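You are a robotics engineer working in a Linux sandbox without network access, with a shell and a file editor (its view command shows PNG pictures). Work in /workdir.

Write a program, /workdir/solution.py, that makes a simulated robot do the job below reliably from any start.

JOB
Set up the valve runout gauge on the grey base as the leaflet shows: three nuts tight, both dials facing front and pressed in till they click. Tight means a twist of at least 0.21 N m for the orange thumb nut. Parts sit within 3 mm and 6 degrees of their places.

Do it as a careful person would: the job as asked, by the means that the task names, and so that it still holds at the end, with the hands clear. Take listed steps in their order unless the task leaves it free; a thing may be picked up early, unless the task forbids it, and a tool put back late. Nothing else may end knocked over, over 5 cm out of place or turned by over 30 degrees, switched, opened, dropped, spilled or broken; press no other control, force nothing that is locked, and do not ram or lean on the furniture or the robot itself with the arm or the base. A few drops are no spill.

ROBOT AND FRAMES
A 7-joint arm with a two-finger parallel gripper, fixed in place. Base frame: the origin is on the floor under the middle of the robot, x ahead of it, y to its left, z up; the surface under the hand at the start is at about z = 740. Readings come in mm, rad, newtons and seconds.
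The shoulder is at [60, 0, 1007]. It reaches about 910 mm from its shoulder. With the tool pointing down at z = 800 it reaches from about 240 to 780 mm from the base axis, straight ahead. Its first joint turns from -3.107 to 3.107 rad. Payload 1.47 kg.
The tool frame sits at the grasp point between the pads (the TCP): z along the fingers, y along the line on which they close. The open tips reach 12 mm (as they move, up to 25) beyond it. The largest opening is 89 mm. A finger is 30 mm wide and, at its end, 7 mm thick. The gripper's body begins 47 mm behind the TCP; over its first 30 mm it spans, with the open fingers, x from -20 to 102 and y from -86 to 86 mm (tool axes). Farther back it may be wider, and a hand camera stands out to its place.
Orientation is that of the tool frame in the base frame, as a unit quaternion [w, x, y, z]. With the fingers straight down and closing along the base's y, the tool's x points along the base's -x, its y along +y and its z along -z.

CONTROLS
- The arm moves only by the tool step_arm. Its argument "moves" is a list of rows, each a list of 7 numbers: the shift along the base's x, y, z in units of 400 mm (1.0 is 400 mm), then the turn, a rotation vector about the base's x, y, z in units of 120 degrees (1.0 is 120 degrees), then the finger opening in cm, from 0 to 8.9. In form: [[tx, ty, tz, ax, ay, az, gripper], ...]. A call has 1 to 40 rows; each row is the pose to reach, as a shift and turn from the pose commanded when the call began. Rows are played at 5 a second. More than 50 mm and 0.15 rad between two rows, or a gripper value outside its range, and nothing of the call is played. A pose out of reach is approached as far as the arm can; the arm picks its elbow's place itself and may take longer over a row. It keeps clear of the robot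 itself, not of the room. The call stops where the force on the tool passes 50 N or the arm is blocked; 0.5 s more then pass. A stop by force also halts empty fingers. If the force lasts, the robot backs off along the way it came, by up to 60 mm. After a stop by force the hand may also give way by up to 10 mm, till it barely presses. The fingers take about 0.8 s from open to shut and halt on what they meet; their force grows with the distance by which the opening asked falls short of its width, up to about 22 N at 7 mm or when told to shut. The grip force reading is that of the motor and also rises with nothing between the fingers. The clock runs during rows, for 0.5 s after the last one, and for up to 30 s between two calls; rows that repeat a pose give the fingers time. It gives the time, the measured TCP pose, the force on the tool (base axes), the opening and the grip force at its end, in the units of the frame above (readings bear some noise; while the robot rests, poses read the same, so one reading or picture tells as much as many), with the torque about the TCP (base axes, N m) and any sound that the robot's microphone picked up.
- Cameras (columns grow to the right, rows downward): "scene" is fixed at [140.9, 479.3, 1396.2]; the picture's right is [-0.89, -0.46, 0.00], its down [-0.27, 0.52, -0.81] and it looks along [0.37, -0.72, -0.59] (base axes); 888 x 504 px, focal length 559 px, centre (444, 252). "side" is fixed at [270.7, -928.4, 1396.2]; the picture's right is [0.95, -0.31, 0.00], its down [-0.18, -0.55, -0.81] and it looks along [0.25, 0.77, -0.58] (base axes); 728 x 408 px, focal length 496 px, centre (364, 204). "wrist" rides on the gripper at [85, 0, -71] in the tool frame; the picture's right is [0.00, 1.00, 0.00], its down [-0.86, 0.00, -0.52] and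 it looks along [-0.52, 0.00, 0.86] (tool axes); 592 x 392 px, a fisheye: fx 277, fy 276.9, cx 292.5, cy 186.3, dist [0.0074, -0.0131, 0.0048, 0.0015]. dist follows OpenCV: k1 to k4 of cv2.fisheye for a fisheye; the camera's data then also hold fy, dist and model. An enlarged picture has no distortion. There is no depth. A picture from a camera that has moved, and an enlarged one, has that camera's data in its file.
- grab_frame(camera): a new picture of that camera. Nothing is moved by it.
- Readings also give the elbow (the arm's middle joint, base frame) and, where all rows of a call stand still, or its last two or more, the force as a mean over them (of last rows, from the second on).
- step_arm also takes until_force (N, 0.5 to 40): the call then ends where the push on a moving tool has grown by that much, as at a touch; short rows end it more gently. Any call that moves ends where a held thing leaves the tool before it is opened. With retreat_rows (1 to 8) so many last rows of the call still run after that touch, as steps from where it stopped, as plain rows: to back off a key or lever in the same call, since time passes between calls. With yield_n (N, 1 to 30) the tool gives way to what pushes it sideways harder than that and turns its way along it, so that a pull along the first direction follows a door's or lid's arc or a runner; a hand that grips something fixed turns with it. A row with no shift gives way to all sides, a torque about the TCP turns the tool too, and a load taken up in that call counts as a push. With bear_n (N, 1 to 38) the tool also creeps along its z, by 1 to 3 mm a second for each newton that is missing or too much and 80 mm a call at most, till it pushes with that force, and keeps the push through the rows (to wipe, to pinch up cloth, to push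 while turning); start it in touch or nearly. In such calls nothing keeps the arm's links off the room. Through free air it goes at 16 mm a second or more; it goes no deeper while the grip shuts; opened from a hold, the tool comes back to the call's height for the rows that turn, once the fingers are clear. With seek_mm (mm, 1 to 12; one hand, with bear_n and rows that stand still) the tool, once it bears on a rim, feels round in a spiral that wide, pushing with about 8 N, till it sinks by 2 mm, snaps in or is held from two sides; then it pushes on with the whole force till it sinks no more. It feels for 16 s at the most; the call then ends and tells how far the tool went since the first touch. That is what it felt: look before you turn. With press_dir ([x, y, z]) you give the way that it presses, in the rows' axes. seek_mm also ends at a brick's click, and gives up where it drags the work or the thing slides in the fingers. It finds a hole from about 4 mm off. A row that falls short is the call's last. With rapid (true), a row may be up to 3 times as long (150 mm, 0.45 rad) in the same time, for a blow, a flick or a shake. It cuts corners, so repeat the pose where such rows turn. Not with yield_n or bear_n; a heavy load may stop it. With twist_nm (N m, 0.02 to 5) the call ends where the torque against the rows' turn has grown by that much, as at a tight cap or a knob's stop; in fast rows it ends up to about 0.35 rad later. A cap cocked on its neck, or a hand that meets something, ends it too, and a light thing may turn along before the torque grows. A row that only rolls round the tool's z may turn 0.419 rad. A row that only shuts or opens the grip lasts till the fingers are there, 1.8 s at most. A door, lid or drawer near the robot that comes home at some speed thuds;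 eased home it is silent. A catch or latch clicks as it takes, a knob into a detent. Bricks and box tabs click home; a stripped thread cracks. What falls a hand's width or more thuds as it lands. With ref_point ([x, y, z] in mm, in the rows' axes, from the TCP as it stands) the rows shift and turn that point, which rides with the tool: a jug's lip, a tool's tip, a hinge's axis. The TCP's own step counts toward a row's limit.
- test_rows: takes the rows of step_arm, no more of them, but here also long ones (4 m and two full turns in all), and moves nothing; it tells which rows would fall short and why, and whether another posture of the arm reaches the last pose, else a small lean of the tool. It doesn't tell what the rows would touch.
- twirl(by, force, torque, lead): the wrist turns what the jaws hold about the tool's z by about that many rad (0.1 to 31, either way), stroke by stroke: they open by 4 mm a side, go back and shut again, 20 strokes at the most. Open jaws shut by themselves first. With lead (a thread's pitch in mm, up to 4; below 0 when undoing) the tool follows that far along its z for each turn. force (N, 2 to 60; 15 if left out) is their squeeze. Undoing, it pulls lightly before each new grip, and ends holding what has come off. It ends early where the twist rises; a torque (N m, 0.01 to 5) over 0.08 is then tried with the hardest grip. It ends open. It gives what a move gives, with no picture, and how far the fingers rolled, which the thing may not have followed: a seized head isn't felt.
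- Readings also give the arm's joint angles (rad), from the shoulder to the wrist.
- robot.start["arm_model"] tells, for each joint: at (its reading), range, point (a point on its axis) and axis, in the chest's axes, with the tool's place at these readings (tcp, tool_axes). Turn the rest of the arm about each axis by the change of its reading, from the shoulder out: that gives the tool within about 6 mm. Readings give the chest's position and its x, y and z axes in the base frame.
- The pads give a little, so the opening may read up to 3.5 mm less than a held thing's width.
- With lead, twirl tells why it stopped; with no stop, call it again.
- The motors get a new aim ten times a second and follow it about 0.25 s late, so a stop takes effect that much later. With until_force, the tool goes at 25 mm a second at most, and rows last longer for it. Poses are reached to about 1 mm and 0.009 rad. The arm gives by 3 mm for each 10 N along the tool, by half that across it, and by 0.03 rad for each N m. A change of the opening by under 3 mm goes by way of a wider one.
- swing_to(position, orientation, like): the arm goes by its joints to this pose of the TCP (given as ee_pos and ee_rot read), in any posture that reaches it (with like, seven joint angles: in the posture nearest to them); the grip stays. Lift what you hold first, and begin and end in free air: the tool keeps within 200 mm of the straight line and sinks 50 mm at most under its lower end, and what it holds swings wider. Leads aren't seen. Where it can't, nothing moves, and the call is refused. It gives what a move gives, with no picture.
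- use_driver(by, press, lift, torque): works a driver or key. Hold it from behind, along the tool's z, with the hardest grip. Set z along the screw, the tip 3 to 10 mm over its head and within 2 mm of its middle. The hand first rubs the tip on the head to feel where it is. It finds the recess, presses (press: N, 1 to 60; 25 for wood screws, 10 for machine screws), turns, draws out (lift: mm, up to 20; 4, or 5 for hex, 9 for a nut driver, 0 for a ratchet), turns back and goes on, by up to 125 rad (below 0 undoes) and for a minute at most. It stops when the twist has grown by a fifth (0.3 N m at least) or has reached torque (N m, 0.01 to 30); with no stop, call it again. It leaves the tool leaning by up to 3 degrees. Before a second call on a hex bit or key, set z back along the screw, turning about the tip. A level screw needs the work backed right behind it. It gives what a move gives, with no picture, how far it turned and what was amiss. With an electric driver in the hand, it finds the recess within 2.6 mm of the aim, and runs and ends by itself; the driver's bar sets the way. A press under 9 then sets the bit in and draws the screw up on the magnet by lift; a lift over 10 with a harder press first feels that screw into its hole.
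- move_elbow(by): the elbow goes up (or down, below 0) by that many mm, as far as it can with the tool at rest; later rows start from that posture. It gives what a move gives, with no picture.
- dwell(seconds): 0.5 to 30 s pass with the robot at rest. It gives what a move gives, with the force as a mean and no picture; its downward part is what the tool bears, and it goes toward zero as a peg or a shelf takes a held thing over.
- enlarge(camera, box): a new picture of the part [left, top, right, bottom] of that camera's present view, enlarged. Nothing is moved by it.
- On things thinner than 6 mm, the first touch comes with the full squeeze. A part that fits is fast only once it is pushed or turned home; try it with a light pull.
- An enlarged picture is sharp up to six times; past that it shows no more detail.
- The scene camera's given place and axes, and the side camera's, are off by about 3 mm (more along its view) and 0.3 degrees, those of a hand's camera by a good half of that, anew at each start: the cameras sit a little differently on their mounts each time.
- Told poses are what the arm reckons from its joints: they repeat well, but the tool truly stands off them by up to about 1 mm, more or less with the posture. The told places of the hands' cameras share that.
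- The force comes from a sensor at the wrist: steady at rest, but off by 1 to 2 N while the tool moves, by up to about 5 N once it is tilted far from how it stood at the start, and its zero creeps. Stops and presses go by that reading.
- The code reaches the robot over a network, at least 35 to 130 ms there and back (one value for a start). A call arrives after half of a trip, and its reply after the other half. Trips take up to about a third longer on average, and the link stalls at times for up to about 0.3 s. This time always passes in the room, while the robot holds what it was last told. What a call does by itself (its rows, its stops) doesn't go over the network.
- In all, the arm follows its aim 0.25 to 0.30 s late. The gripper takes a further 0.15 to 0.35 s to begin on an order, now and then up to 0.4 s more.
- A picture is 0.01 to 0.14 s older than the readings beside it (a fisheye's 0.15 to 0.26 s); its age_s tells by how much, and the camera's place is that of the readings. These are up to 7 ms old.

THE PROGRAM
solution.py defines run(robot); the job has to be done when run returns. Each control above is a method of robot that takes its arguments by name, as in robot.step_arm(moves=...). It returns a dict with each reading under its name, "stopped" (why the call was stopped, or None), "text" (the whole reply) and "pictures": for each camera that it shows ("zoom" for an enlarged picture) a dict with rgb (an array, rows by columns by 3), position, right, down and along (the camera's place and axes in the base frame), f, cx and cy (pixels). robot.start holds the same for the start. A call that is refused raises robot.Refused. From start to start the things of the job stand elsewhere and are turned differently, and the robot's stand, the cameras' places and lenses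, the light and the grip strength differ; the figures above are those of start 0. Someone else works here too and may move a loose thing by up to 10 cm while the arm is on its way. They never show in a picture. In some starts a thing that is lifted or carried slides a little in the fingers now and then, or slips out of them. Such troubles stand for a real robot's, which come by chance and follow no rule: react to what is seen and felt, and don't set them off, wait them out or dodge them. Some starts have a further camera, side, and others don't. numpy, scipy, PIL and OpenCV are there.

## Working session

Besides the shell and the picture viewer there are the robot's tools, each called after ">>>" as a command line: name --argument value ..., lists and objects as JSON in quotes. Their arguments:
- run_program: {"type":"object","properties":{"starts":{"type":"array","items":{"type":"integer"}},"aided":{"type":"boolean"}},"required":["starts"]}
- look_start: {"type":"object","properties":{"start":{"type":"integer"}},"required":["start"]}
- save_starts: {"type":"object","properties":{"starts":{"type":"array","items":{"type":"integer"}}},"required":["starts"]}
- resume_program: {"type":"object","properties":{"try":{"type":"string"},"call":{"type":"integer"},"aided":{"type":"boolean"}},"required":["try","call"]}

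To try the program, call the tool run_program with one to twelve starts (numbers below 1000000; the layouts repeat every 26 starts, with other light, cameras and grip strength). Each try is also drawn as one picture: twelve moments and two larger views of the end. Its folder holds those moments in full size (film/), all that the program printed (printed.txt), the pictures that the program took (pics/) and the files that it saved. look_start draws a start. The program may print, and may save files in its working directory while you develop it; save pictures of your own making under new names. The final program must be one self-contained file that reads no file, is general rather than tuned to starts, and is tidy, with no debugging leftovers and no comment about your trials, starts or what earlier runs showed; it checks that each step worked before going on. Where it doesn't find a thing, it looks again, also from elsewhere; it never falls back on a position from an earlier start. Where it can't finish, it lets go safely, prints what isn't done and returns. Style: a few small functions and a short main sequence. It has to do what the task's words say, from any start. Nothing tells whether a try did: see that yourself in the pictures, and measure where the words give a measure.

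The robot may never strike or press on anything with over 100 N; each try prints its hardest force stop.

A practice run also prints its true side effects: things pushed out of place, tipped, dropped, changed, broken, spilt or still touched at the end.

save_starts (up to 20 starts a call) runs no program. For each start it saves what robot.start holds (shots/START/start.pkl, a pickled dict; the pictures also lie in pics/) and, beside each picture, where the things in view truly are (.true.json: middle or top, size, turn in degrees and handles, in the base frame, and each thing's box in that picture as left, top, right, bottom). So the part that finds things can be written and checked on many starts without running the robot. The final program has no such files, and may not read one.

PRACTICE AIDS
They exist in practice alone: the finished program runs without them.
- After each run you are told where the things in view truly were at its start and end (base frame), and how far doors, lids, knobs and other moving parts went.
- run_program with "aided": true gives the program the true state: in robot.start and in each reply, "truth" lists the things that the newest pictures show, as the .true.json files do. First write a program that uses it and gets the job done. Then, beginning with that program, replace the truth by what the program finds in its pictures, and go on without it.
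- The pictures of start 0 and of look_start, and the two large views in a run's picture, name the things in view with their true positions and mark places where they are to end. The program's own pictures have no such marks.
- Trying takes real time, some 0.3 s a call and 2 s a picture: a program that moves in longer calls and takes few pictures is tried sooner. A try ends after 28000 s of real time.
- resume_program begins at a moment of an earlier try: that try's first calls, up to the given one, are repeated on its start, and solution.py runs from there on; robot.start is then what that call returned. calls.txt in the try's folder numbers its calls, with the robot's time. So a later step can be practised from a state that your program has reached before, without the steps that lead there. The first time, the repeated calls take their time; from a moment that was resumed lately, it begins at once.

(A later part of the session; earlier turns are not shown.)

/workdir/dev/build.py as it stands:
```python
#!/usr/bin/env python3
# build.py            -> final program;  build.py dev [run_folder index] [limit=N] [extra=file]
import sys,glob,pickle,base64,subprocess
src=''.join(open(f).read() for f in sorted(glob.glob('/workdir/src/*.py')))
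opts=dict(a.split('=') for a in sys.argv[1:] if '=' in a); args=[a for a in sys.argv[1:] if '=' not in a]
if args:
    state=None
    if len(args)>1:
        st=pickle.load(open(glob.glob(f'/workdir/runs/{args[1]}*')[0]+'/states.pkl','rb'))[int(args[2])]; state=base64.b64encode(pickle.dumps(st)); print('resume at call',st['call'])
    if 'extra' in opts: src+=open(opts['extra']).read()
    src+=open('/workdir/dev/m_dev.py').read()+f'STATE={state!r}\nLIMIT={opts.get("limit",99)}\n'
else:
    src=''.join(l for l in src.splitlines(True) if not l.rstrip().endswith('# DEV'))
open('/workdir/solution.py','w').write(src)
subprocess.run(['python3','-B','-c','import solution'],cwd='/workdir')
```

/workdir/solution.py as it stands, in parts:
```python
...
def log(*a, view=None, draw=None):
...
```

>>> resume_program --try "022_start88" --call 368 --aided true

```text
start 88: the program ran to its end; ended at 1697 s after 233 calls; force stops 0; side effects: none; picture: runs/024_start88/film.png
truly, at the start (base frame, mm): blue vee block middle [497.0, 242.0, 755.0], turned 122.0 degrees; blue vee block middle [783.0, 414.0, 755.0], turned -43.0 degrees; red end stop middle [378.0, 373.0, 759.0], turned 152.0 degrees; master valve middle [694.0, 307.0, 765.0], turned -61.0 degrees; yellow roller arm middle [606.0, 403.0, 751.0], turned 8.0 degrees; tall black spacer middle [737.0, -74.0, 773.0], turned -131.0 degrees; green dial arm middle [389.0, 150.0, 747.0], turned 128.0 degrees; short brass spacer middle [641.0, -160.0, 766.0], turned 50.0 degrees; green dial arm middle [388.0, 5.0, 747.0], turned -19.0 degrees; dial indicator middle [513.0, 145.0, 749.0], turned -9.0 degrees; dial indicator middle [764.0, -142.0, 749.0], turned -102.0 degrees; orange thumb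 nut middle [643.0, -67.0, 748.0], turned 67.0 degrees; orange thumb nut middle [563.0, -1.0, 748.0], turned 77.0 degrees; orange thumb nut middle [771.0, -213.0, 748.0], turned -8.0 degrees; dial holder middle [498.0, -125.0, 763.0], turned -90.0 degrees; valve rest middle [693.0, 310.0, 753.0], turned -61.0 degrees
truly, at the end (base frame, mm): blue vee block middle [678.0, 44.0, 771.0], turned 90.0 degrees; blue vee block middle [678.0, 124.0, 771.0], turned -90.0 degrees; red end stop middle [678.0, 10.0, 775.0], turned 90.0 degrees; master valve middle [678.0, 86.0, 782.0], turned -90.0 degrees; yellow roller arm middle [647.0, 102.0, 797.0], turned -90.0 degrees; tall black spacer middle [726.0, 151.0, 789.0], turned 168.0 degrees; green dial arm middle [711.0, 151.0, 829.0], turned -91.0 degrees; short brass spacer middle [726.0, 70.0, 782.0], turned -161.0 degrees; green dial arm middle [711.0, 70.0, 815.0], turned -90.0 degrees; dial indicator middle [512.0, 145.0, 749.0], turned -10.0 degrees; dial indicator middle [764.0, -142.0, 749.0], turned -100.0 degrees; orange thumb nut middle [726.0, 70.0, 830.0], turned -92.0 degrees; orange thumb nut middle [632.0, 101.0, 812.0], turned 68.0 degrees; orange thumb nut middle [726.0, 151.0, 844.0], turned 148.0 degrees; leaflet middle [892.0, 90.0, 873.0], turned -90.0 degrees; valve rest middle [693.0, 310.0, 753.0], turned -61.0 degrees
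```

```bash
cd /workdir; python3 dev/brief.py 024_start88 | sed 's/[0-9]* low -\?[0-9.]*;\? \?//g' | cut -c1-330; grep "plan\|found nut\|twirl" runs/024_start88/log.txt | cut -c1-260 | head -50; python3 dev/build.py; cp -r src dev/src_025; cp solution.py dev/solution_025.py; grep -c "DEV\|log(" solution.py; tail -25 solution.py
```

```text
## 024_start88

368 #0 nut t0: 414 MISHAP the thread didn't catch
414 #1 nut t1174: 461 MISHAP the thread didn't catch
461 #2 nut t1278: 463 heard: thud; 463 MISHAP it slipped out of the fingers
463 #3 nut t1281: 464 gap 0.00 q [ 0.8 -0.  -0.2  2.2  0.   0.9  2.8] stopped in row 2: the held thing left the tool; 506 inspect 0.43 [-0.3 -0.3 1.2|1 -0 1]; 506 MISHAP it isn't where it was put
506 #4 nut t1360: 546 inspect 0.46 [-0.8 0.6 -0.7|-0 -1 0]; 546 MISHAP it isn't where it was put |5 nut
601 end real 1144 t1697
395 found nut 0.98 <[733.4 -87.9 740.1] [ 0.   0.  -0.1]>
395 plan nut 7.48 steps 1 tested 6 w 28 38.00 polar [  0.   0. 143.] [ 0. -0. 13.] grip [-0.  0. 31.]
414 plan nut 4.39 steps 1 tested 2 w 28.00 38.00 polar [  1.  -1. 141.] [  1.  -0. 127.] grip [-1. -1. 33.]
444 found nut 1.00 <[421.2 267.7 740. ] [ 0.  0. 60.]>
444 plan nut 7.48 steps 1 tested 20 w 28 38.00 polar [  0.   0. 127.] [ 0. -0. 43.] grip [-0.  0. 31.]
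491 found nut 1.00 <[413.9 269.  740. ] [-0.  0.  0.]>
491 plan nut 13.19 steps 1 tested 2 w 28 38.00 polar [15. -1. 96.] [-51.  41. 129.] grip [ 11.   0. -16.]
531 found nut 0.93 <[416.3 284.6 754. ] [ 70.9  68.2 -70.9]>
531 plan nut 8.56 steps 1 tested 2 w 28 38.00 polar [ 23. -19. 129.] [ 20.  -2. -85.] grip [20.  0. 14.]
573 found nut 1.00 <[421.1 268.3 740. ] [-0. -0. -0.]>
573 plan nut 7.48 steps 1 tested 18 w 28 38.00 polar [  -0.    0. -143.] [   0.   -0. -137.] grip [-0.  0. 31.]
593    . twirl 0 {'by': 31, 'force': 15, 'torque': 0.32, 'lead': 1.25} t 1599.50 [725.4, 151.5, 871.2] F [-0.6, 0.6, 0.1] T [-0.09, -0.11, 0.0] gap 41.60 q [ 0.5  0.9 -0.4  1.   0.3  1.2  2.7] fingers rolled: 17.453 strokes: 7
595    . twirl 0 {'by': 31, 'force': 15, 'torque': 0.32, 'lead': 1.25} t 1663.70 [725.1, 151.6, 868.9] F [-1.0, 0.5, -0.1] T [-0.09, -0.15, 0.0] gap 41.60 q [ 0.4  0.9 -0.4  1.1  0.3  1.2  2.7] fingers rolled: 15.708 strokes: 6
597    . twirl 0 {'by': 31, 'force': 15, 'torque': 0.32, 'lead': 1.25} t 1690.60 [725.8, 151.3, 869.2] F [-0.7, 0.3, 0.1] T [-0.06, -0.11, 0.0] gap 41.60 q [ 0.3  0.9 -0.1  1.   0.1  1.2  1. ] fingers rolled: 2.164 strokes: 3 stopped: the twist at the wrist ro
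1
    elif hand.load:
        leave_fast(hand, scene, step.place)
    scene.snags.pop()
    scene.stale = False


def run(robot):
    hand, tries, trouble = Hand(robot), collections.Counter(), "it doesn't stay in its place"
    base = find_base(hand)
    if not base:
        print("Nothing is fitted: the grey base isn't in sight.")
        return
    scene = Scene(base)
    while (seats := scene.open_seats()) and tries[len(seats)] < 20:
        tries[len(seats)] += 1
        try:
            advance(hand, scene)
        except (Mishap, robot.Refused) as mishap:
            trouble = str(mishap)
    with contextlib.suppress(Mishap, robot.Refused):
        if hand.load:
            set_down(hand, scene)
    hand.move(within_reach(shift(0, 0, 100) @ hand.tool))
    if seats:
        print(f"Not fitted: {', '.join(kind for kind, _ in seats)} ({trouble}).")
```

>>> run_program --starts '[13,14,15,16,17,18,19,20,21,22,23,24]'

```text
start 13: the program ran to its end; ended at 2283 s after 816 calls; force stops 0; side effects: none; picture: runs/025_start13/film.png
truly, at the start (base frame, mm): blue vee block middle [571.0, 17.0, 755.0], turned -126.0 degrees; blue vee block middle [620.0, -199.0, 755.0], turned 136.0 degrees; red end stop middle [539.0, 277.0, 759.0], turned -167.0 degrees; master valve middle [644.0, 191.0, 751.0], turned 110.0 degrees; yellow roller arm middle [558.0, 177.0, 751.0], turned -178.0 degrees; tall black spacer middle [636.0, -257.0, 773.0], turned 41.0 degrees; green dial arm middle [420.0, -28.0, 747.0], turned 66.0 degrees; short brass spacer middle [381.0, -159.0, 766.0], turned 155.0 degrees; green dial arm middle [488.0, -159.0, 747.0], turned 130.0 degrees; dial indicator middle [617.0, -352.0, 749.0], turned -29.0 degrees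; dial indicator middle [559.0, -67.0, 749.0], turned -82.0 degrees; orange thumb nut middle [780.0, -226.0, 748.0], turned 57.0 degrees; orange thumb nut middle [688.0, -202.0, 748.0], turned 112.0 degrees; orange thumb nut middle [728.0, -301.0, 748.0], turned 179.0 degrees; dial holder middle [548.0, -275.0, 763.0], turned -90.0 degrees; small ring gauge middle [523.0, -415.0, 748.0], turned 90.0 degrees
truly, at the end (base frame, mm): blue vee block middle [728.0, -26.0, 771.0], turned -89.0 degrees; blue vee block middle [728.0, -106.0, 771.0], turned 90.0 degrees; red end stop middle [728.0, -141.0, 775.0], turned -90.0 degrees; master valve middle [728.0, -64.0, 782.0], turned -89.0 degrees; yellow roller arm middle [698.0, -49.0, 797.0], turned -90.0 degrees; tall black spacer middle [776.0, 1.0, 789.0], turned 160.0 degrees; green dial arm middle [761.0, 1.0, 829.0], turned -90.0 degrees; short brass spacer middle [776.0, -80.0, 782.0], turned -55.0 degrees; green dial arm middle [761.0, -80.0, 814.0], turned -90.0 degrees; dial indicator middle [617.0, -352.0, 749.0], turned -29.0 degrees; dial indicator middle [559.0, -67.0, 749.0], turned -82.0 degrees; orange thumb nut middle [622.0, -261.0, 748.0], turned 54.0 degrees; orange thumb nut middle [682.0, -49.0, 812.0], turned 98.0 degrees; orange thumb nut middle [348.0, -176.0, 748.0], turned -179.0 degrees; dial holder middle [548.0, -275.0, 763.0], turned -90.0 degrees; red plug gauge middle [598.0, -434.0, 784.0], turned 90.0 degrees
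Not fitted: nut, nut, dial, dial (it doesn't stay in its place).

start 14: the program ran to its end; ended at 2995 s after 1029 calls; force stops 0; side effects: none; picture: runs/025_start14/film.png
truly, at the start (base frame, mm): blue vee block middle [386.0, 125.0, 755.0], turned 22.0 degrees; blue vee block middle [438.0, 233.0, 755.0], turned 135.0 degrees; red end stop middle [577.0, 265.0, 759.0], turned 70.0 degrees; master valve middle [662.0, 381.0, 765.0], turned -104.0 degrees; yellow roller arm middle [563.0, 499.0, 751.0], turned -69.0 degrees; tall black spacer middle [516.0, 329.0, 773.0], turned 20.0 degrees; green dial arm middle [516.0, 130.0, 747.0], turned 147.0 degrees; short brass spacer middle [533.0, -118.0, 766.0], turned 25.0 degrees; green dial arm middle [337.0, 404.0, 747.0], turned -136.0 degrees; dial indicator middle [766.0, 139.0, 764.0], turned -34.0 degrees; dial indicator middle [686.0, -164.0, 749.0], turned -30.0 degrees; orange thumb nut middle [698.0, 54.0, 748.0], turned 118.0 degrees; orange thumb nut middle [604.0, -26.0, 748.0], turned 57.0 degrees; orange thumb nut middle [674.0, -69.0, 748.0], turned 93.0 degrees; dial holder middle [498.0, -25.0, 763.0], turned -90.0 degrees; valve rest middle [663.0, 384.0, 753.0], turned -104.0 degrees
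truly, at the end (base frame, mm): blue vee block middle [678.0, 224.0, 771.0], turned 90.0 degrees; blue vee block middle [678.0, 144.0, 771.0], turned -90.0 degrees; red end stop middle [678.0, 110.0, 775.0], turned 90.0 degrees; master valve middle [678.0, 187.0, 782.0], turned -90.0 degrees; yellow roller arm middle [647.0, 201.0, 797.0], turned -90.0 degrees; tall black spacer middle [726.0, 252.0, 789.0], turned -129.0 degrees; green dial arm middle [711.0, 251.0, 829.0], turned -90.0 degrees; short brass spacer middle [726.0, 170.0, 782.0], turned 146.0 degrees; green dial arm middle [711.0, 170.0, 815.0], turned -90.0 degrees; dial indicator middle [766.0, 139.0, 764.0], turned -34.0 degrees; dial indicator middle [686.0, -164.0, 749.0], turned -30.0 degrees; orange thumb nut middle [632.0, 201.0, 812.0], turned 103.0 degrees; orange thumb nut middle [217.0, -259.0, 748.0], turned 56.0 degrees; orange thumb nut middle [726.0, 170.0, 830.0], turned -126.0 degrees; leaflet middle [892.0, 190.0, 873.0], turned -90.0 degrees; dial holder middle [498.0, -25.0, 763.0], turned -90.0 degrees
Not fitted: nut, dial, dial (it isn't on the bench).

start 15: the program ran to its end; ended at 2112 s after 689 calls; force stops 0; side effects: none; picture: runs/025_start15/film.png
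truly, at the start (base frame, mm): blue vee block middle [395.0, 76.0, 755.0], turned -38.0 degrees; blue vee block middle [390.0, 436.0, 755.0], turned -162.0 degrees; red end stop middle [557.0, 393.0, 759.0], turned 124.0 degrees; master valve middle [691.0, 391.0, 751.0], turned 3.0 degrees; yellow roller arm middle [449.0, 261.0, 751.0], turned 132.0 degrees; tall black spacer middle [385.0, -81.0, 773.0], turned 55.0 degrees; green dial arm middle [571.0, 278.0, 747.0], turned -93.0 degrees; short brass spacer middle [732.0, -62.0, 766.0], turned -65.0 degrees; green dial arm middle [521.0, -8.0, 747.0], turned 96.0 degrees; dial indicator middle [639.0, 197.0, 761.0], turned 15.0 degrees; dial indicator middle [789.0, 97.0, 770.0], turned 89.0 degrees; orange thumb nut middle [625.0, -62.0, 748.0], turned 88.0 degrees; orange thumb nut middle [744.0, -152.0, 748.0], turned 61.0 degrees; orange thumb nut middle [619.0, -186.0, 748.0], turned 85.0 degrees; green stem seal middle [473.0, 485.0, 746.0], turned 90.0 degrees
truly, at the end (base frame, mm): blue vee block middle [678.0, 124.0, 771.0], turned -90.0 degrees; blue vee block middle [678.0, 44.0, 771.0], turned -90.0 degrees; red end stop middle [678.0, 10.0, 775.0], turned -90.0 degrees; master valve middle [678.0, 87.0, 782.0], turned -90.0 degrees; yellow roller arm middle [648.0, 101.0, 797.0], turned -90.0 degrees; tall black spacer middle [726.0, 151.0, 789.0], turned 147.0 degrees; green dial arm middle [711.0, 71.0, 815.0], turned -90.0 degrees; short brass spacer middle [727.0, 70.0, 782.0], turned 85.0 degrees; green dial arm middle [711.0, 151.0, 829.0], turned -90.0 degrees; dial indicator middle [678.0, 71.0, 831.0], turned -91.0 degrees; dial indicator middle [678.0, 151.0, 845.0], turned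 -90.0 degrees; orange thumb nut middle [632.0, 101.0, 812.0], turned 106.0 degrees; orange thumb nut middle [726.0, 151.0, 844.0], turned 43.0 degrees; orange thumb nut middle [726.0, 70.0, 830.0], turned -141.0 degrees; leaflet middle [900.0, 119.0, 873.0], turned -89.0 degrees; valve rest middle [703.0, 290.0, 753.0], turned -90.0 degrees

start 16: the program ran to its end; ended at 1171 s after 334 calls; force stops 0; side effects: none; picture: runs/025_start16/film.png
truly, at the start (base frame, mm): blue vee block middle [540.0, -10.0, 755.0], turned 122.0 degrees; blue vee block middle [575.0, 334.0, 755.0], turned 70.0 degrees; red end stop middle [510.0, 225.0, 759.0], turned -40.0 degrees; master valve middle [650.0, 228.0, 765.0], turned -61.0 degrees; yellow roller arm middle [418.0, 197.0, 751.0], turned -89.0 degrees; tall black spacer middle [533.0, -81.0, 773.0], turned 16.0 degrees; green dial arm middle [454.0, -33.0, 747.0], turned 101.0 degrees; short brass spacer middle [716.0, -166.0, 766.0], turned -90.0 degrees; green dial arm middle [548.0, 133.0, 747.0], turned 92.0 degrees; dial indicator middle [612.0, -288.0, 749.0], turned 13.0 degrees; dial indicator middle [578.0, -159.0, 749.0], turned -129.0 degrees; orange thumb nut middle [674.0, -161.0, 748.0], turned 88.0 degrees; orange thumb nut middle [670.0, -224.0, 748.0], turned -154.0 degrees; orange thumb nut middle [734.0, -264.0, 748.0], turned 75.0 degrees; small ring gauge middle [473.0, -365.0, 748.0], turned 90.0 degrees; dial holder middle [498.0, -225.0, 763.0], turned -90.0 degrees
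truly, at the end (base frame, mm): blue vee block middle [678.0, -56.0, 771.0], turned 90.0 degrees; blue vee block middle [678.0, 24.0, 771.0], turned -90.0 degrees; red end stop middle [678.0, -91.0, 775.0], turned -90.0 degrees; master valve middle [678.0, -14.0, 782.0], turned -90.0 degrees; yellow roller arm middle [648.0, 1.0, 797.0], turned -90.0 degrees; tall black spacer middle [726.0, 51.0, 789.0], turned 168.0 degrees; green dial arm middle [711.0, 51.0, 829.0], turned -90.0 degrees; short brass spacer middle [727.0, -30.0, 782.0], turned 59.0 degrees; green dial arm middle [712.0, -30.0, 815.0], turned -90.0 degrees; dial indicator middle [679.0, -30.0, 831.0], turned -90.0 degrees; dial indicator middle [678.0, 51.0, 845.0], turned -90.0 degrees; orange thumb nut middle [632.0, 1.0, 812.0], turned 103.0 degrees; orange thumb nut middle [726.0, -30.0, 830.0], turned -173.0 degrees; orange thumb nut middle [726.0, 51.0, 844.0], turned -99.0 degrees; valve rest middle [648.0, 230.0, 753.0], turned -61.0 degrees; leaflet middle [890.0, -20.0, 873.0], turned -90.0 degrees

start 17: the program ran to its end; ended at 1142 s after 328 calls; force stops 0; side effects: none; picture: runs/025_start17/film.png
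truly, at the start (base frame, mm): blue vee block middle [545.0, -156.0, 755.0], turned -86.0 degrees; blue vee block middle [640.0, 65.0, 755.0], turned 168.0 degrees; red end stop middle [795.0, 150.0, 759.0], turned -51.0 degrees; master valve middle [720.0, 78.0, 765.0], turned -93.0 degrees; yellow roller arm middle [735.0, 228.0, 751.0], turned 47.0 degrees; tall black spacer middle [686.0, -447.0, 773.0], turned -21.0 degrees; green dial arm middle [566.0, 122.0, 747.0], turned -123.0 degrees; short brass spacer middle [497.0, -216.0, 766.0], turned 30.0 degrees; green dial arm middle [425.0, -192.0, 747.0], turned 142.0 degrees; dial indicator middle [517.0, -111.0, 749.0], turned 154.0 degrees; dial indicator middle [454.0, -83.0, 749.0], turned 7.0 degrees; orange thumb nut middle [656.0, -245.0, 748.0], turned 13.0 degrees; orange thumb nut middle [625.0, -358.0, 748.0], turned 157.0 degrees; orange thumb nut middle [709.0, -340.0, 748.0], turned 86.0 degrees; small ring gauge middle [473.0, -465.0, 748.0], turned 90.0 degrees; dial holder middle [498.0, -325.0, 763.0], turned -90.0 degrees
truly, at the end (base frame, mm): blue vee block middle [678.0, -75.0, 771.0], turned -90.0 degrees; blue vee block middle [678.0, -156.0, 771.0], turned 90.0 degrees; red end stop middle [678.0, -191.0, 775.0], turned -90.0 degrees; master valve middle [678.0, -114.0, 782.0], turned -90.0 degrees; yellow roller arm middle [648.0, -99.0, 797.0], turned -90.0 degrees; tall black spacer middle [726.0, -49.0, 789.0], turned -21.0 degrees; green dial arm middle [712.0, -130.0, 815.0], turned -90.0 degrees; short brass spacer middle [726.0, -130.0, 782.0], turned 30.0 degrees; green dial arm middle [711.0, -49.0, 829.0], turned -90.0 degrees; dial indicator middle [679.0, -130.0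, 831.0], turned -90.0 degrees; dial indicator middle [678.0, -49.0, 845.0], turned -90.0 degrees; orange thumb nut middle [726.0, -130.0, 830.0], turned -36.0 degrees; orange thumb nut middle [632.0, -99.0, 812.0], turned 173.0 degrees; orange thumb nut middle [726.0, -49.0, 844.0], turned -119.0 degrees; valve rest middle [720.0, 81.0, 753.0], turned -93.0 degrees; leaflet middle [892.0, -110.0, 873.0], turned -90.0 degrees

start 18: the program ran to its end; ended at 1461 s after 456 calls; force stops 0; side effects: none; picture: runs/025_start18/film.png
truly, at the start (base frame, mm): blue vee block middle [759.0, 227.0, 755.0], turned 7.0 degrees; blue vee block middle [443.0, -160.0, 755.0], turned -178.0 degrees; red end stop middle [843.0, 226.0, 759.0], turned -164.0 degrees; master valve middle [699.0, 157.0, 765.0], turned -83.0 degrees; yellow roller arm middle [529.0, 275.0, 751.0], turned -119.0 degrees; tall black spacer middle [497.0, 113.0, 773.0], turned -43.0 degrees; green dial arm middle [576.0, 172.0, 747.0], turned -152.0 degrees; short brass spacer middle [408.0, -239.0, 766.0], turned -128.0 degrees; green dial arm middle [381.0, -14.0, 747.0], turned 63.0 degrees; dial indicator middle [487.0, -35.0, 749.0], turned -146.0 degrees; dial indicator middle [589.0, -66.0, 756.0], turned 42.0 degrees; orange thumb nut middle [662.0, -200.0, 748.0], turned -164.0 degrees; orange thumb nut middle [715.0, -273.0, 748.0], turned 113.0 degrees; orange thumb nut middle [737.0, -368.0, 748.0], turned 141.0 degrees; green stem seal middle [473.0, 335.0, 746.0], turned 90.0 degrees; green stem seal middle [473.0, 390.0, 746.0], turned 90.0 degrees
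truly, at the end (base frame, mm): blue vee block middle [678.0, -26.0, 771.0], turned 90.0 degrees; blue vee block middle [678.0, -106.0, 771.0], turned 90.0 degrees; red end stop middle [678.0, -141.0, 775.0], turned 90.0 degrees; master valve middle [678.0, -63.0, 782.0], turned -90.0 degrees; yellow roller arm middle [648.0, -49.0, 797.0], turned -90.0 degrees; tall black spacer middle [726.0, 1.0, 789.0], turned 76.0 degrees; green dial arm middle [712.0, -80.0, 815.0], turned -90.0 degrees; short brass spacer middle [727.0, -80.0, 782.0], turned -126.0 degrees; green dial arm middle [711.0, 1.0, 829.0], turned -91.0 degrees; dial indicator middle [678.0, -80.0, 831.0], turned -90.0 degrees; dial indicator middle [678.0, 2.0, 845.0], turned -90.0 degrees; orange thumb nut middle [632.0, -49.0, 812.0], turned -177.0 degrees; orange thumb nut middle [726.0, -80.0, 830.0], turned 96.0 degrees; orange thumb nut middle [726.0, 1.0, 844.0], turned -1.0 degrees; leaflet middle [881.0, -36.0, 873.0], turned -89.0 degrees; valve rest middle [699.0, 160.0, 753.0], turned -83.0 degrees

start 19: the program ran to its end; ended at 1212 s after 355 calls; force stops 0; side effects: none; picture: runs/025_start19/film.png
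truly, at the start (base frame, mm): blue vee block middle [535.0, 307.0, 755.0], turned -78.0 degrees; blue vee block middle [708.0, 440.0, 755.0], turned -23.0 degrees; red end stop middle [547.0, 197.0, 759.0], turned 105.0 degrees; master valve middle [623.0, 322.0, 765.0], turned -115.0 degrees; yellow roller arm middle [535.0, 64.0, 751.0], turned 91.0 degrees; tall black spacer middle [511.0, 123.0, 773.0], turned -165.0 degrees; green dial arm middle [355.0, 260.0, 747.0], turned 25.0 degrees; short brass spacer middle [456.0, 78.0, 766.0], turned -12.0 degrees; green dial arm middle [465.0, 403.0, 747.0], turned -88.0 degrees; dial indicator middle [498.0, 15.0, 749.0], turned 99.0 degrees; dial indicator middle [577.0, -139.0, 749.0], turned -2.0 degrees; orange thumb nut middle [649.0, -68.0, 748.0], turned 75.0 degrees; orange thumb nut middle [709.0, -85.0, 748.0], turned 95.0 degrees; orange thumb nut middle [614.0, -226.0, 748.0], turned 65.0 degrees; valve rest middle [624.0, 325.0, 753.0], turned -115.0 degrees; dial holder middle [498.0, -125.0, 763.0], turned -90.0 degrees
truly, at the end (base frame, mm): blue vee block middle [678.0, 44.0, 771.0], turned 90.0 degrees; blue vee block middle [678.0, 124.0, 771.0], turned -89.0 degrees; red end stop middle [678.0, 9.0, 775.0], turned 90.0 degrees; master valve middle [678.0, 86.0, 782.0], turned -90.0 degrees; yellow roller arm middle [648.0, 101.0, 797.0], turned -90.0 degrees; tall black spacer middle [727.0, 151.0, 789.0], turned 105.0 degrees; green dial arm middle [712.0, 151.0, 829.0], turned -91.0 degrees; short brass spacer middle [727.0, 70.0, 782.0], turned 108.0 degrees; green dial arm middle [712.0, 70.0, 815.0], turned -90.0 degrees; dial indicator middle [679.0, 152.0, 845.0], turned -90.0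 degrees; dial indicator middle [679.0, 70.0, 831.0], turned -90.0 degrees; orange thumb nut middle [726.0, 70.0, 830.0], turned -111.0 degrees; orange thumb nut middle [632.0, 101.0, 812.0], turned -97.0 degrees; orange thumb nut middle [726.0, 151.0, 844.0], turned -119.0 degrees; valve rest middle [625.0, 324.0, 753.0], turned -114.0 degrees; leaflet middle [877.0, 99.0, 873.0], turned -93.0 degrees

start 20: the program ran to its end; ended at 1329 s after 389 calls; force stops 0; side effects: none; picture: runs/025_start20/film.png
truly, at the start (base frame, mm): blue vee block middle [755.0, 196.0, 755.0], turned -53.0 degrees; blue vee block middle [529.0, -140.0, 755.0], turned 117.0 degrees; red end stop middle [338.0, 11.0, 759.0], turned 148.0 degrees; master valve middle [624.0, 266.0, 751.0], turned 176.0 degrees; yellow roller arm middle [392.0, 94.0, 751.0], turned 145.0 degrees; tall black spacer middle [535.0, -64.0, 773.0], turned -148.0 degrees; green dial arm middle [577.0, 96.0, 747.0], turned 34.0 degrees; short brass spacer middle [419.0, -353.0, 766.0], turned -133.0 degrees; green dial arm middle [439.0, 204.0, 747.0], turned 18.0 degrees; dial indicator middle [415.0, -213.0, 749.0], turned 108.0 degrees; dial indicator middle [622.0, -343.0, 749.0], turned -135.0 degrees; orange thumb nut middle [670.0, -184.0, 748.0], turned 49.0 degrees; orange thumb nut middle [664.0, -264.0, 748.0], turned 83.0 degrees; orange thumb nut middle [602.0, -301.0, 748.0], turned 114.0 degrees; green stem seal middle [473.0, 335.0, 746.0], turned 90.0 degrees; spring retainer middle [528.0, 332.0, 745.0], turned 90.0 degrees
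truly, at the end (base frame, mm): blue vee block middle [678.0, -26.0, 771.0], turned -90.0 degrees; blue vee block middle [678.0, -106.0, 771.0], turned 90.0 degrees; red end stop middle [678.0, -140.0, 775.0], turned 90.0 degrees; master valve middle [678.0, -64.0, 782.0], turned -90.0 degrees; yellow roller arm middle [648.0, -49.0, 797.0], turned -90.0 degrees; tall black spacer middle [726.0, 1.0, 789.0], turned -148.0 degrees; green dial arm middle [712.0, 1.0, 829.0], turned -90.0 degrees; short brass spacer middle [727.0, -80.0, 782.0], turned 48.0 degrees; green dial arm middle [712.0, -79.0, 815.0], turned -91.0 degrees; dial indicator middle [679.0, -79.0, 831.0], turned -90.0 degrees; dial indicator middle [679.0, 1.0, 845.0], turned -90.0 degrees; orange thumb nut middle [632.0, -49.0, 812.0], turned -21.0 degrees; orange thumb nut middle [726.0, 1.0, 844.0], turned -141.0 degrees; orange thumb nut middle [726.0, -80.0, 830.0], turned 81.0 degrees; valve rest middle [703.0, 140.0, 753.0], turned -90.0 degrees; leaflet middle [881.0, -94.0, 873.0], turned -88.0 degrees

start 21: the program ran to its end; ended at 1255 s after 374 calls; force stops 0; side effects: none; picture: runs/025_start21/film.png
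truly, at the start (base frame, mm): blue vee block middle [476.0, 149.0, 755.0], turned -148.0 degrees; blue vee block middle [614.0, 64.0, 755.0], turned -105.0 degrees; red end stop middle [526.0, -7.0, 759.0], turned 97.0 degrees; master valve middle [703.0, 87.0, 765.0], turned -90.0 degrees; yellow roller arm middle [560.0, 160.0, 751.0], turned 32.0 degrees; tall black spacer middle [602.0, -255.0, 773.0], turned 40.0 degrees; green dial arm middle [809.0, 200.0, 747.0], turned 59.0 degrees; short brass spacer middle [547.0, -80.0, 766.0], turned 147.0 degrees; green dial arm middle [497.0, -144.0, 747.0], turned 11.0 degrees; dial indicator middle [596.0, -473.0, 749.0], turned -5.0 degrees; dial indicator middle [408.0, -257.0, 749.0], turned -124.0 degrees; orange thumb nut middle [737.0, -255.0, 748.0], turned 110.0 degrees; orange thumb nut middle [678.0, -290.0, 748.0], turned -158.0 degrees; orange thumb nut middle [573.0, -342.0, 748.0], turned 73.0 degrees; green stem seal middle [473.0, 285.0, 746.0], turned 90.0 degrees; spring retainer middle [528.0, 282.0, 745.0], turned 90.0 degrees
truly, at the end (base frame, mm): blue vee block middle [678.0, -76.0, 771.0], turned -90.0 degrees; blue vee block middle [678.0, -156.0, 771.0], turned -90.0 degrees; red end stop middle [678.0, -190.0, 775.0], turned 90.0 degrees; master valve middle [678.0, -114.0, 782.0], turned -90.0 degrees; yellow roller arm middle [648.0, -99.0, 797.0], turned -91.0 degrees; tall black spacer middle [726.0, -49.0, 789.0], turned -170.0 degrees; green dial arm middle [712.0, -49.0, 829.0], turned -91.0 degrees; short brass spacer middle [727.0, -130.0, 782.0], turned 147.0 degrees; green dial arm middle [712.0, -130.0, 815.0], turned -90.0 degrees; dial indicator middle [679.0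, -48.0, 845.0], turned -91.0 degrees; dial indicator middle [679.0, -130.0, 831.0], turned -91.0 degrees; orange thumb nut middle [726.0, -49.0, 844.0], turned -40.0 degrees; orange thumb nut middle [632.0, -99.0, 812.0], turned -172.0 degrees; orange thumb nut middle [726.0, -130.0, 830.0], turned 84.0 degrees; leaflet middle [874.0, -100.0, 873.0], turned -91.0 degrees; valve rest middle [703.0, 90.0, 753.0], turned -90.0 degrees

start 22: the program ran to its end; ended at 2486 s after 842 calls; force stops 0; side effects: none; picture: runs/025_start22/film.png
truly, at the start (base frame, mm): blue vee block middle [427.0, -76.0, 755.0], turned 130.0 degrees; blue vee block middle [516.0, 129.0, 755.0], turned -180.0 degrees; red end stop middle [558.0, 325.0, 759.0], turned -43.0 degrees; master valve middle [675.0, 223.0, 765.0], turned -96.0 degrees; yellow roller arm middle [432.0, 29.0, 751.0], turned -113.0 degrees; tall black spacer middle [590.0, -63.0, 773.0], turned -73.0 degrees; green dial arm middle [401.0, 233.0, 747.0], turned 166.0 degrees; short brass spacer middle [773.0, -282.0, 766.0], turned -162.0 degrees; green dial arm middle [523.0, 9.0, 747.0], turned -13.0 degrees; dial indicator middle [607.0, -258.0, 749.0], turned -146.0 degrees; dial indicator middle [413.0, -247.0, 749.0], turned 140.0 degrees; orange thumb nut middle [590.0, -158.0, 748.0], turned 103.0 degrees; orange thumb nut middle [726.0, -148.0, 748.0], turned 101.0 degrees; orange thumb nut middle [684.0, -304.0, 748.0], turned 106.0 degrees; green stem seal middle [473.0, 385.0, 746.0], turned 90.0 degrees; spring retainer middle [528.0, 382.0, 745.0], turned 90.0 degrees
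truly, at the end (base frame, mm): blue vee block middle [678.0, 24.0, 771.0], turned 90.0 degrees; blue vee block middle [678.0, -56.0, 771.0], turned 90.0 degrees; red end stop middle [678.0, -91.0, 775.0], turned -90.0 degrees; master valve middle [678.0, -14.0, 782.0], turned -90.0 degrees; yellow roller arm middle [648.0, 1.0, 797.0], turned -90.0 degrees; tall black spacer middle [726.0, 51.0, 789.0], turned 77.0 degrees; green dial arm middle [712.0, -30.0, 815.0], turned -90.0 degrees; short brass spacer middle [726.0, -30.0, 782.0], turned -179.0 degrees; green dial arm middle [711.0, 51.0, 829.0], turned -90.0 degrees; dial indicator middle [678.0, 51.0, 845.0], turned -90.0 degrees; dial indicator middle [679.0, -30.0, 831.0], turned -90.0 degrees; orange thumb nut middle [632.0, 1.0, 812.0], turned 122.0 degrees; orange thumb nut middle [726.0, -30.0, 830.0], turned 87.0 degrees; orange thumb nut middle [726.0, 51.0, 844.0], turned 145.0 degrees; valve rest middle [676.0, 226.0, 753.0], turned -95.0 degrees; leaflet middle [883.0, -12.0, 873.0], turned -92.0 degrees

start 23: the program ran to its end; ended at 1287 s after 374 calls; force stops 0; side effects: none; picture: runs/025_start23/film.png
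truly, at the start (base frame, mm): blue vee block middle [536.0, 216.0, 755.0], turned -45.0 degrees; blue vee block middle [604.0, 133.0, 755.0], turned 149.0 degrees; red end stop middle [653.0, 192.0, 759.0], turned -168.0 degrees; master valve middle [717.0, 81.0, 765.0], turned -104.0 degrees; yellow roller arm middle [356.0, 179.0, 751.0], turned -124.0 degrees; tall black spacer middle [419.0, 2.0, 773.0], turned -60.0 degrees; green dial arm middle [513.0, 38.0, 747.0], turned 91.0 degrees; short brass spacer middle [548.0, -67.0, 766.0], turned -119.0 degrees; green dial arm middle [450.0, -61.0, 747.0], turned 103.0 degrees; dial indicator middle [585.0, -148.0, 755.0], turned 147.0 degrees; dial indicator middle [577.0, -96.0, 749.0], turned 166.0 degrees; orange thumb nut middle [741.0, -243.0, 748.0], turned 103.0 degrees; orange thumb nut middle [611.0, -348.0, 748.0], turned 99.0 degrees; orange thumb nut middle [709.0, -349.0, 748.0], turned -21.0 degrees; dial holder middle [498.0, -325.0, 763.0], turned -90.0 degrees; red plug gauge middle [548.0, -484.0, 784.0], turned 90.0 degrees
truly, at the end (base frame, mm): blue vee block middle [678.0, -76.0, 771.0], turned -90.0 degrees; blue vee block middle [678.0, -156.0, 771.0], turned 90.0 degrees; red end stop middle [678.0, -190.0, 775.0], turned -90.0 degrees; master valve middle [678.0, -114.0, 782.0], turned -90.0 degrees; yellow roller arm middle [648.0, -99.0, 797.0], turned -90.0 degrees; tall black spacer middle [726.0, -49.0, 789.0], turned 60.0 degrees; green dial arm middle [712.0, -49.0, 829.0], turned -90.0 degrees; short brass spacer middle [727.0, -130.0, 782.0], turned 31.0 degrees; green dial arm middle [712.0, -129.0, 815.0], turned -90.0 degrees; dial indicator middle [679.0, -49.0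, 845.0], turned -86.0 degrees; dial indicator middle [679.0, -129.0, 831.0], turned -91.0 degrees; orange thumb nut middle [726.0, -130.0, 830.0], turned 114.0 degrees; orange thumb nut middle [632.0, -99.0, 812.0], turned 114.0 degrees; orange thumb nut middle [726.0, -49.0, 844.0], turned 120.0 degrees; leaflet middle [878.0, -102.0, 873.0], turned -91.0 degrees; valve rest middle [718.0, 84.0, 753.0], turned -104.0 degrees

start 24: the program ran to its end; ended at 1282 s after 370 calls; force stops 0; side effects: none; picture: runs/025_start24/film.png
truly, at the start (base frame, mm): blue vee block middle [483.0, 82.0, 755.0], turned -84.0 degrees; blue vee block middle [403.0, 162.0, 755.0], turned 48.0 degrees; red end stop middle [520.0, 35.0, 759.0], turned -96.0 degrees; master valve middle [715.0, 220.0, 765.0], turned -84.0 degrees; yellow roller arm middle [281.0, 169.0, 751.0], turned 33.0 degrees; tall black spacer middle [468.0, -317.0, 773.0], turned 166.0 degrees; green dial arm middle [501.0, -50.0, 747.0], turned -118.0 degrees; short brass spacer middle [589.0, 99.0, 766.0], turned 108.0 degrees; green dial arm middle [536.0, 153.0, 747.0], turned -110.0 degrees; dial indicator middle [579.0, -185.0, 749.0], turned 125.0 degrees; dial indicator middle [598.0, -337.0, 749.0], turned 163.0 degrees; orange thumb nut middle [702.0, -159.0, 748.0], turned 42.0 degrees; orange thumb nut middle [707.0, -221.0, 748.0], turned 60.0 degrees; orange thumb nut middle [690.0, -286.0, 748.0], turned 120.0 degrees; small ring gauge middle [473.0, -365.0, 748.0], turned 90.0 degrees; red plug gauge middle [548.0, -384.0, 784.0], turned 90.0 degrees
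truly, at the end (base frame, mm): blue vee block middle [678.0, -56.0, 771.0], turned 90.0 degrees; blue vee block middle [678.0, 24.0, 771.0], turned 90.0 degrees; red end stop middle [678.0, -90.0, 775.0], turned -90.0 degrees; master valve middle [678.0, -14.0, 782.0], turned -90.0 degrees; yellow roller arm middle [648.0, 1.0, 797.0], turned -90.0 degrees; tall black spacer middle [726.0, 51.0, 789.0], turned 166.0 degrees; green dial arm middle [712.0, -29.0, 815.0], turned -91.0 degrees; short brass spacer middle [727.0, -30.0, 782.0], turned -129.0 degrees; green dial arm middle [711.0, 51.0, 829.0], turned -91.0 degrees; dial indicator middle [679.0, -29.0, 831.0], turned -90.0 degrees; dial indicator middle [678.0, 51.0, 845.0], turned -89.0 degrees; orange thumb nut middle [726.0, -30.0, 830.0], turned 26.0 degrees; orange thumb nut middle [632.0, 1.0, 812.0], turned 78.0 degrees; orange thumb nut middle [726.0, 51.0, 844.0], turned -64.0 degrees; valve rest middle [715.0, 223.0, 753.0], turned -85.0 degrees; leaflet middle [881.0, 23.0, 873.0], turned -90.0 degrees
```

```bash
cd /workdir; ls runs/025_start13 runs/025_start13/pics | head -20; sed -n 1,5p runs/025_start13/calls.txt | cut -c1-300; grep -n twirl runs/025_start13/calls.txt runs/025_start14/calls.txt | cut -c1-250
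```

```text
runs/025_start13:
calls.txt
film
film.png
pics
printed.txt
solution.py

runs/025_start13/pics:
000_scene.json
000_scene.png
000_side.json
000_side.png
000_wrist.json
000_wrist.png
005_zoom.json
005_zoom.png
009_zoom.json
009_zoom.png
013_zoom.json
1 1.2 s step_arm
2 6.6 s step_arm
3 8.0 s step_arm
4 8.0 s enlarge
5 16.3 s step_arm
runs/025_start13/calls.txt:156:156 388.6 s twirl
runs/025_start13/calls.txt:158:158 452.6 s twirl
runs/025_start13/calls.txt:160:160 479.2 s twirl
runs/025_start14/calls.txt:153:153 392.0 s twirl
runs/025_start14/calls.txt:155:155 456.4 s twirl
runs/025_start14/calls.txt:157:157 492.7 s twirl
runs/025_start14/calls.txt:278:278 838.8 s twirl
runs/025_start14/calls.txt:280:280 902.8 s twirl
runs/025_start14/calls.txt:282:282 947.4 s twirl
```

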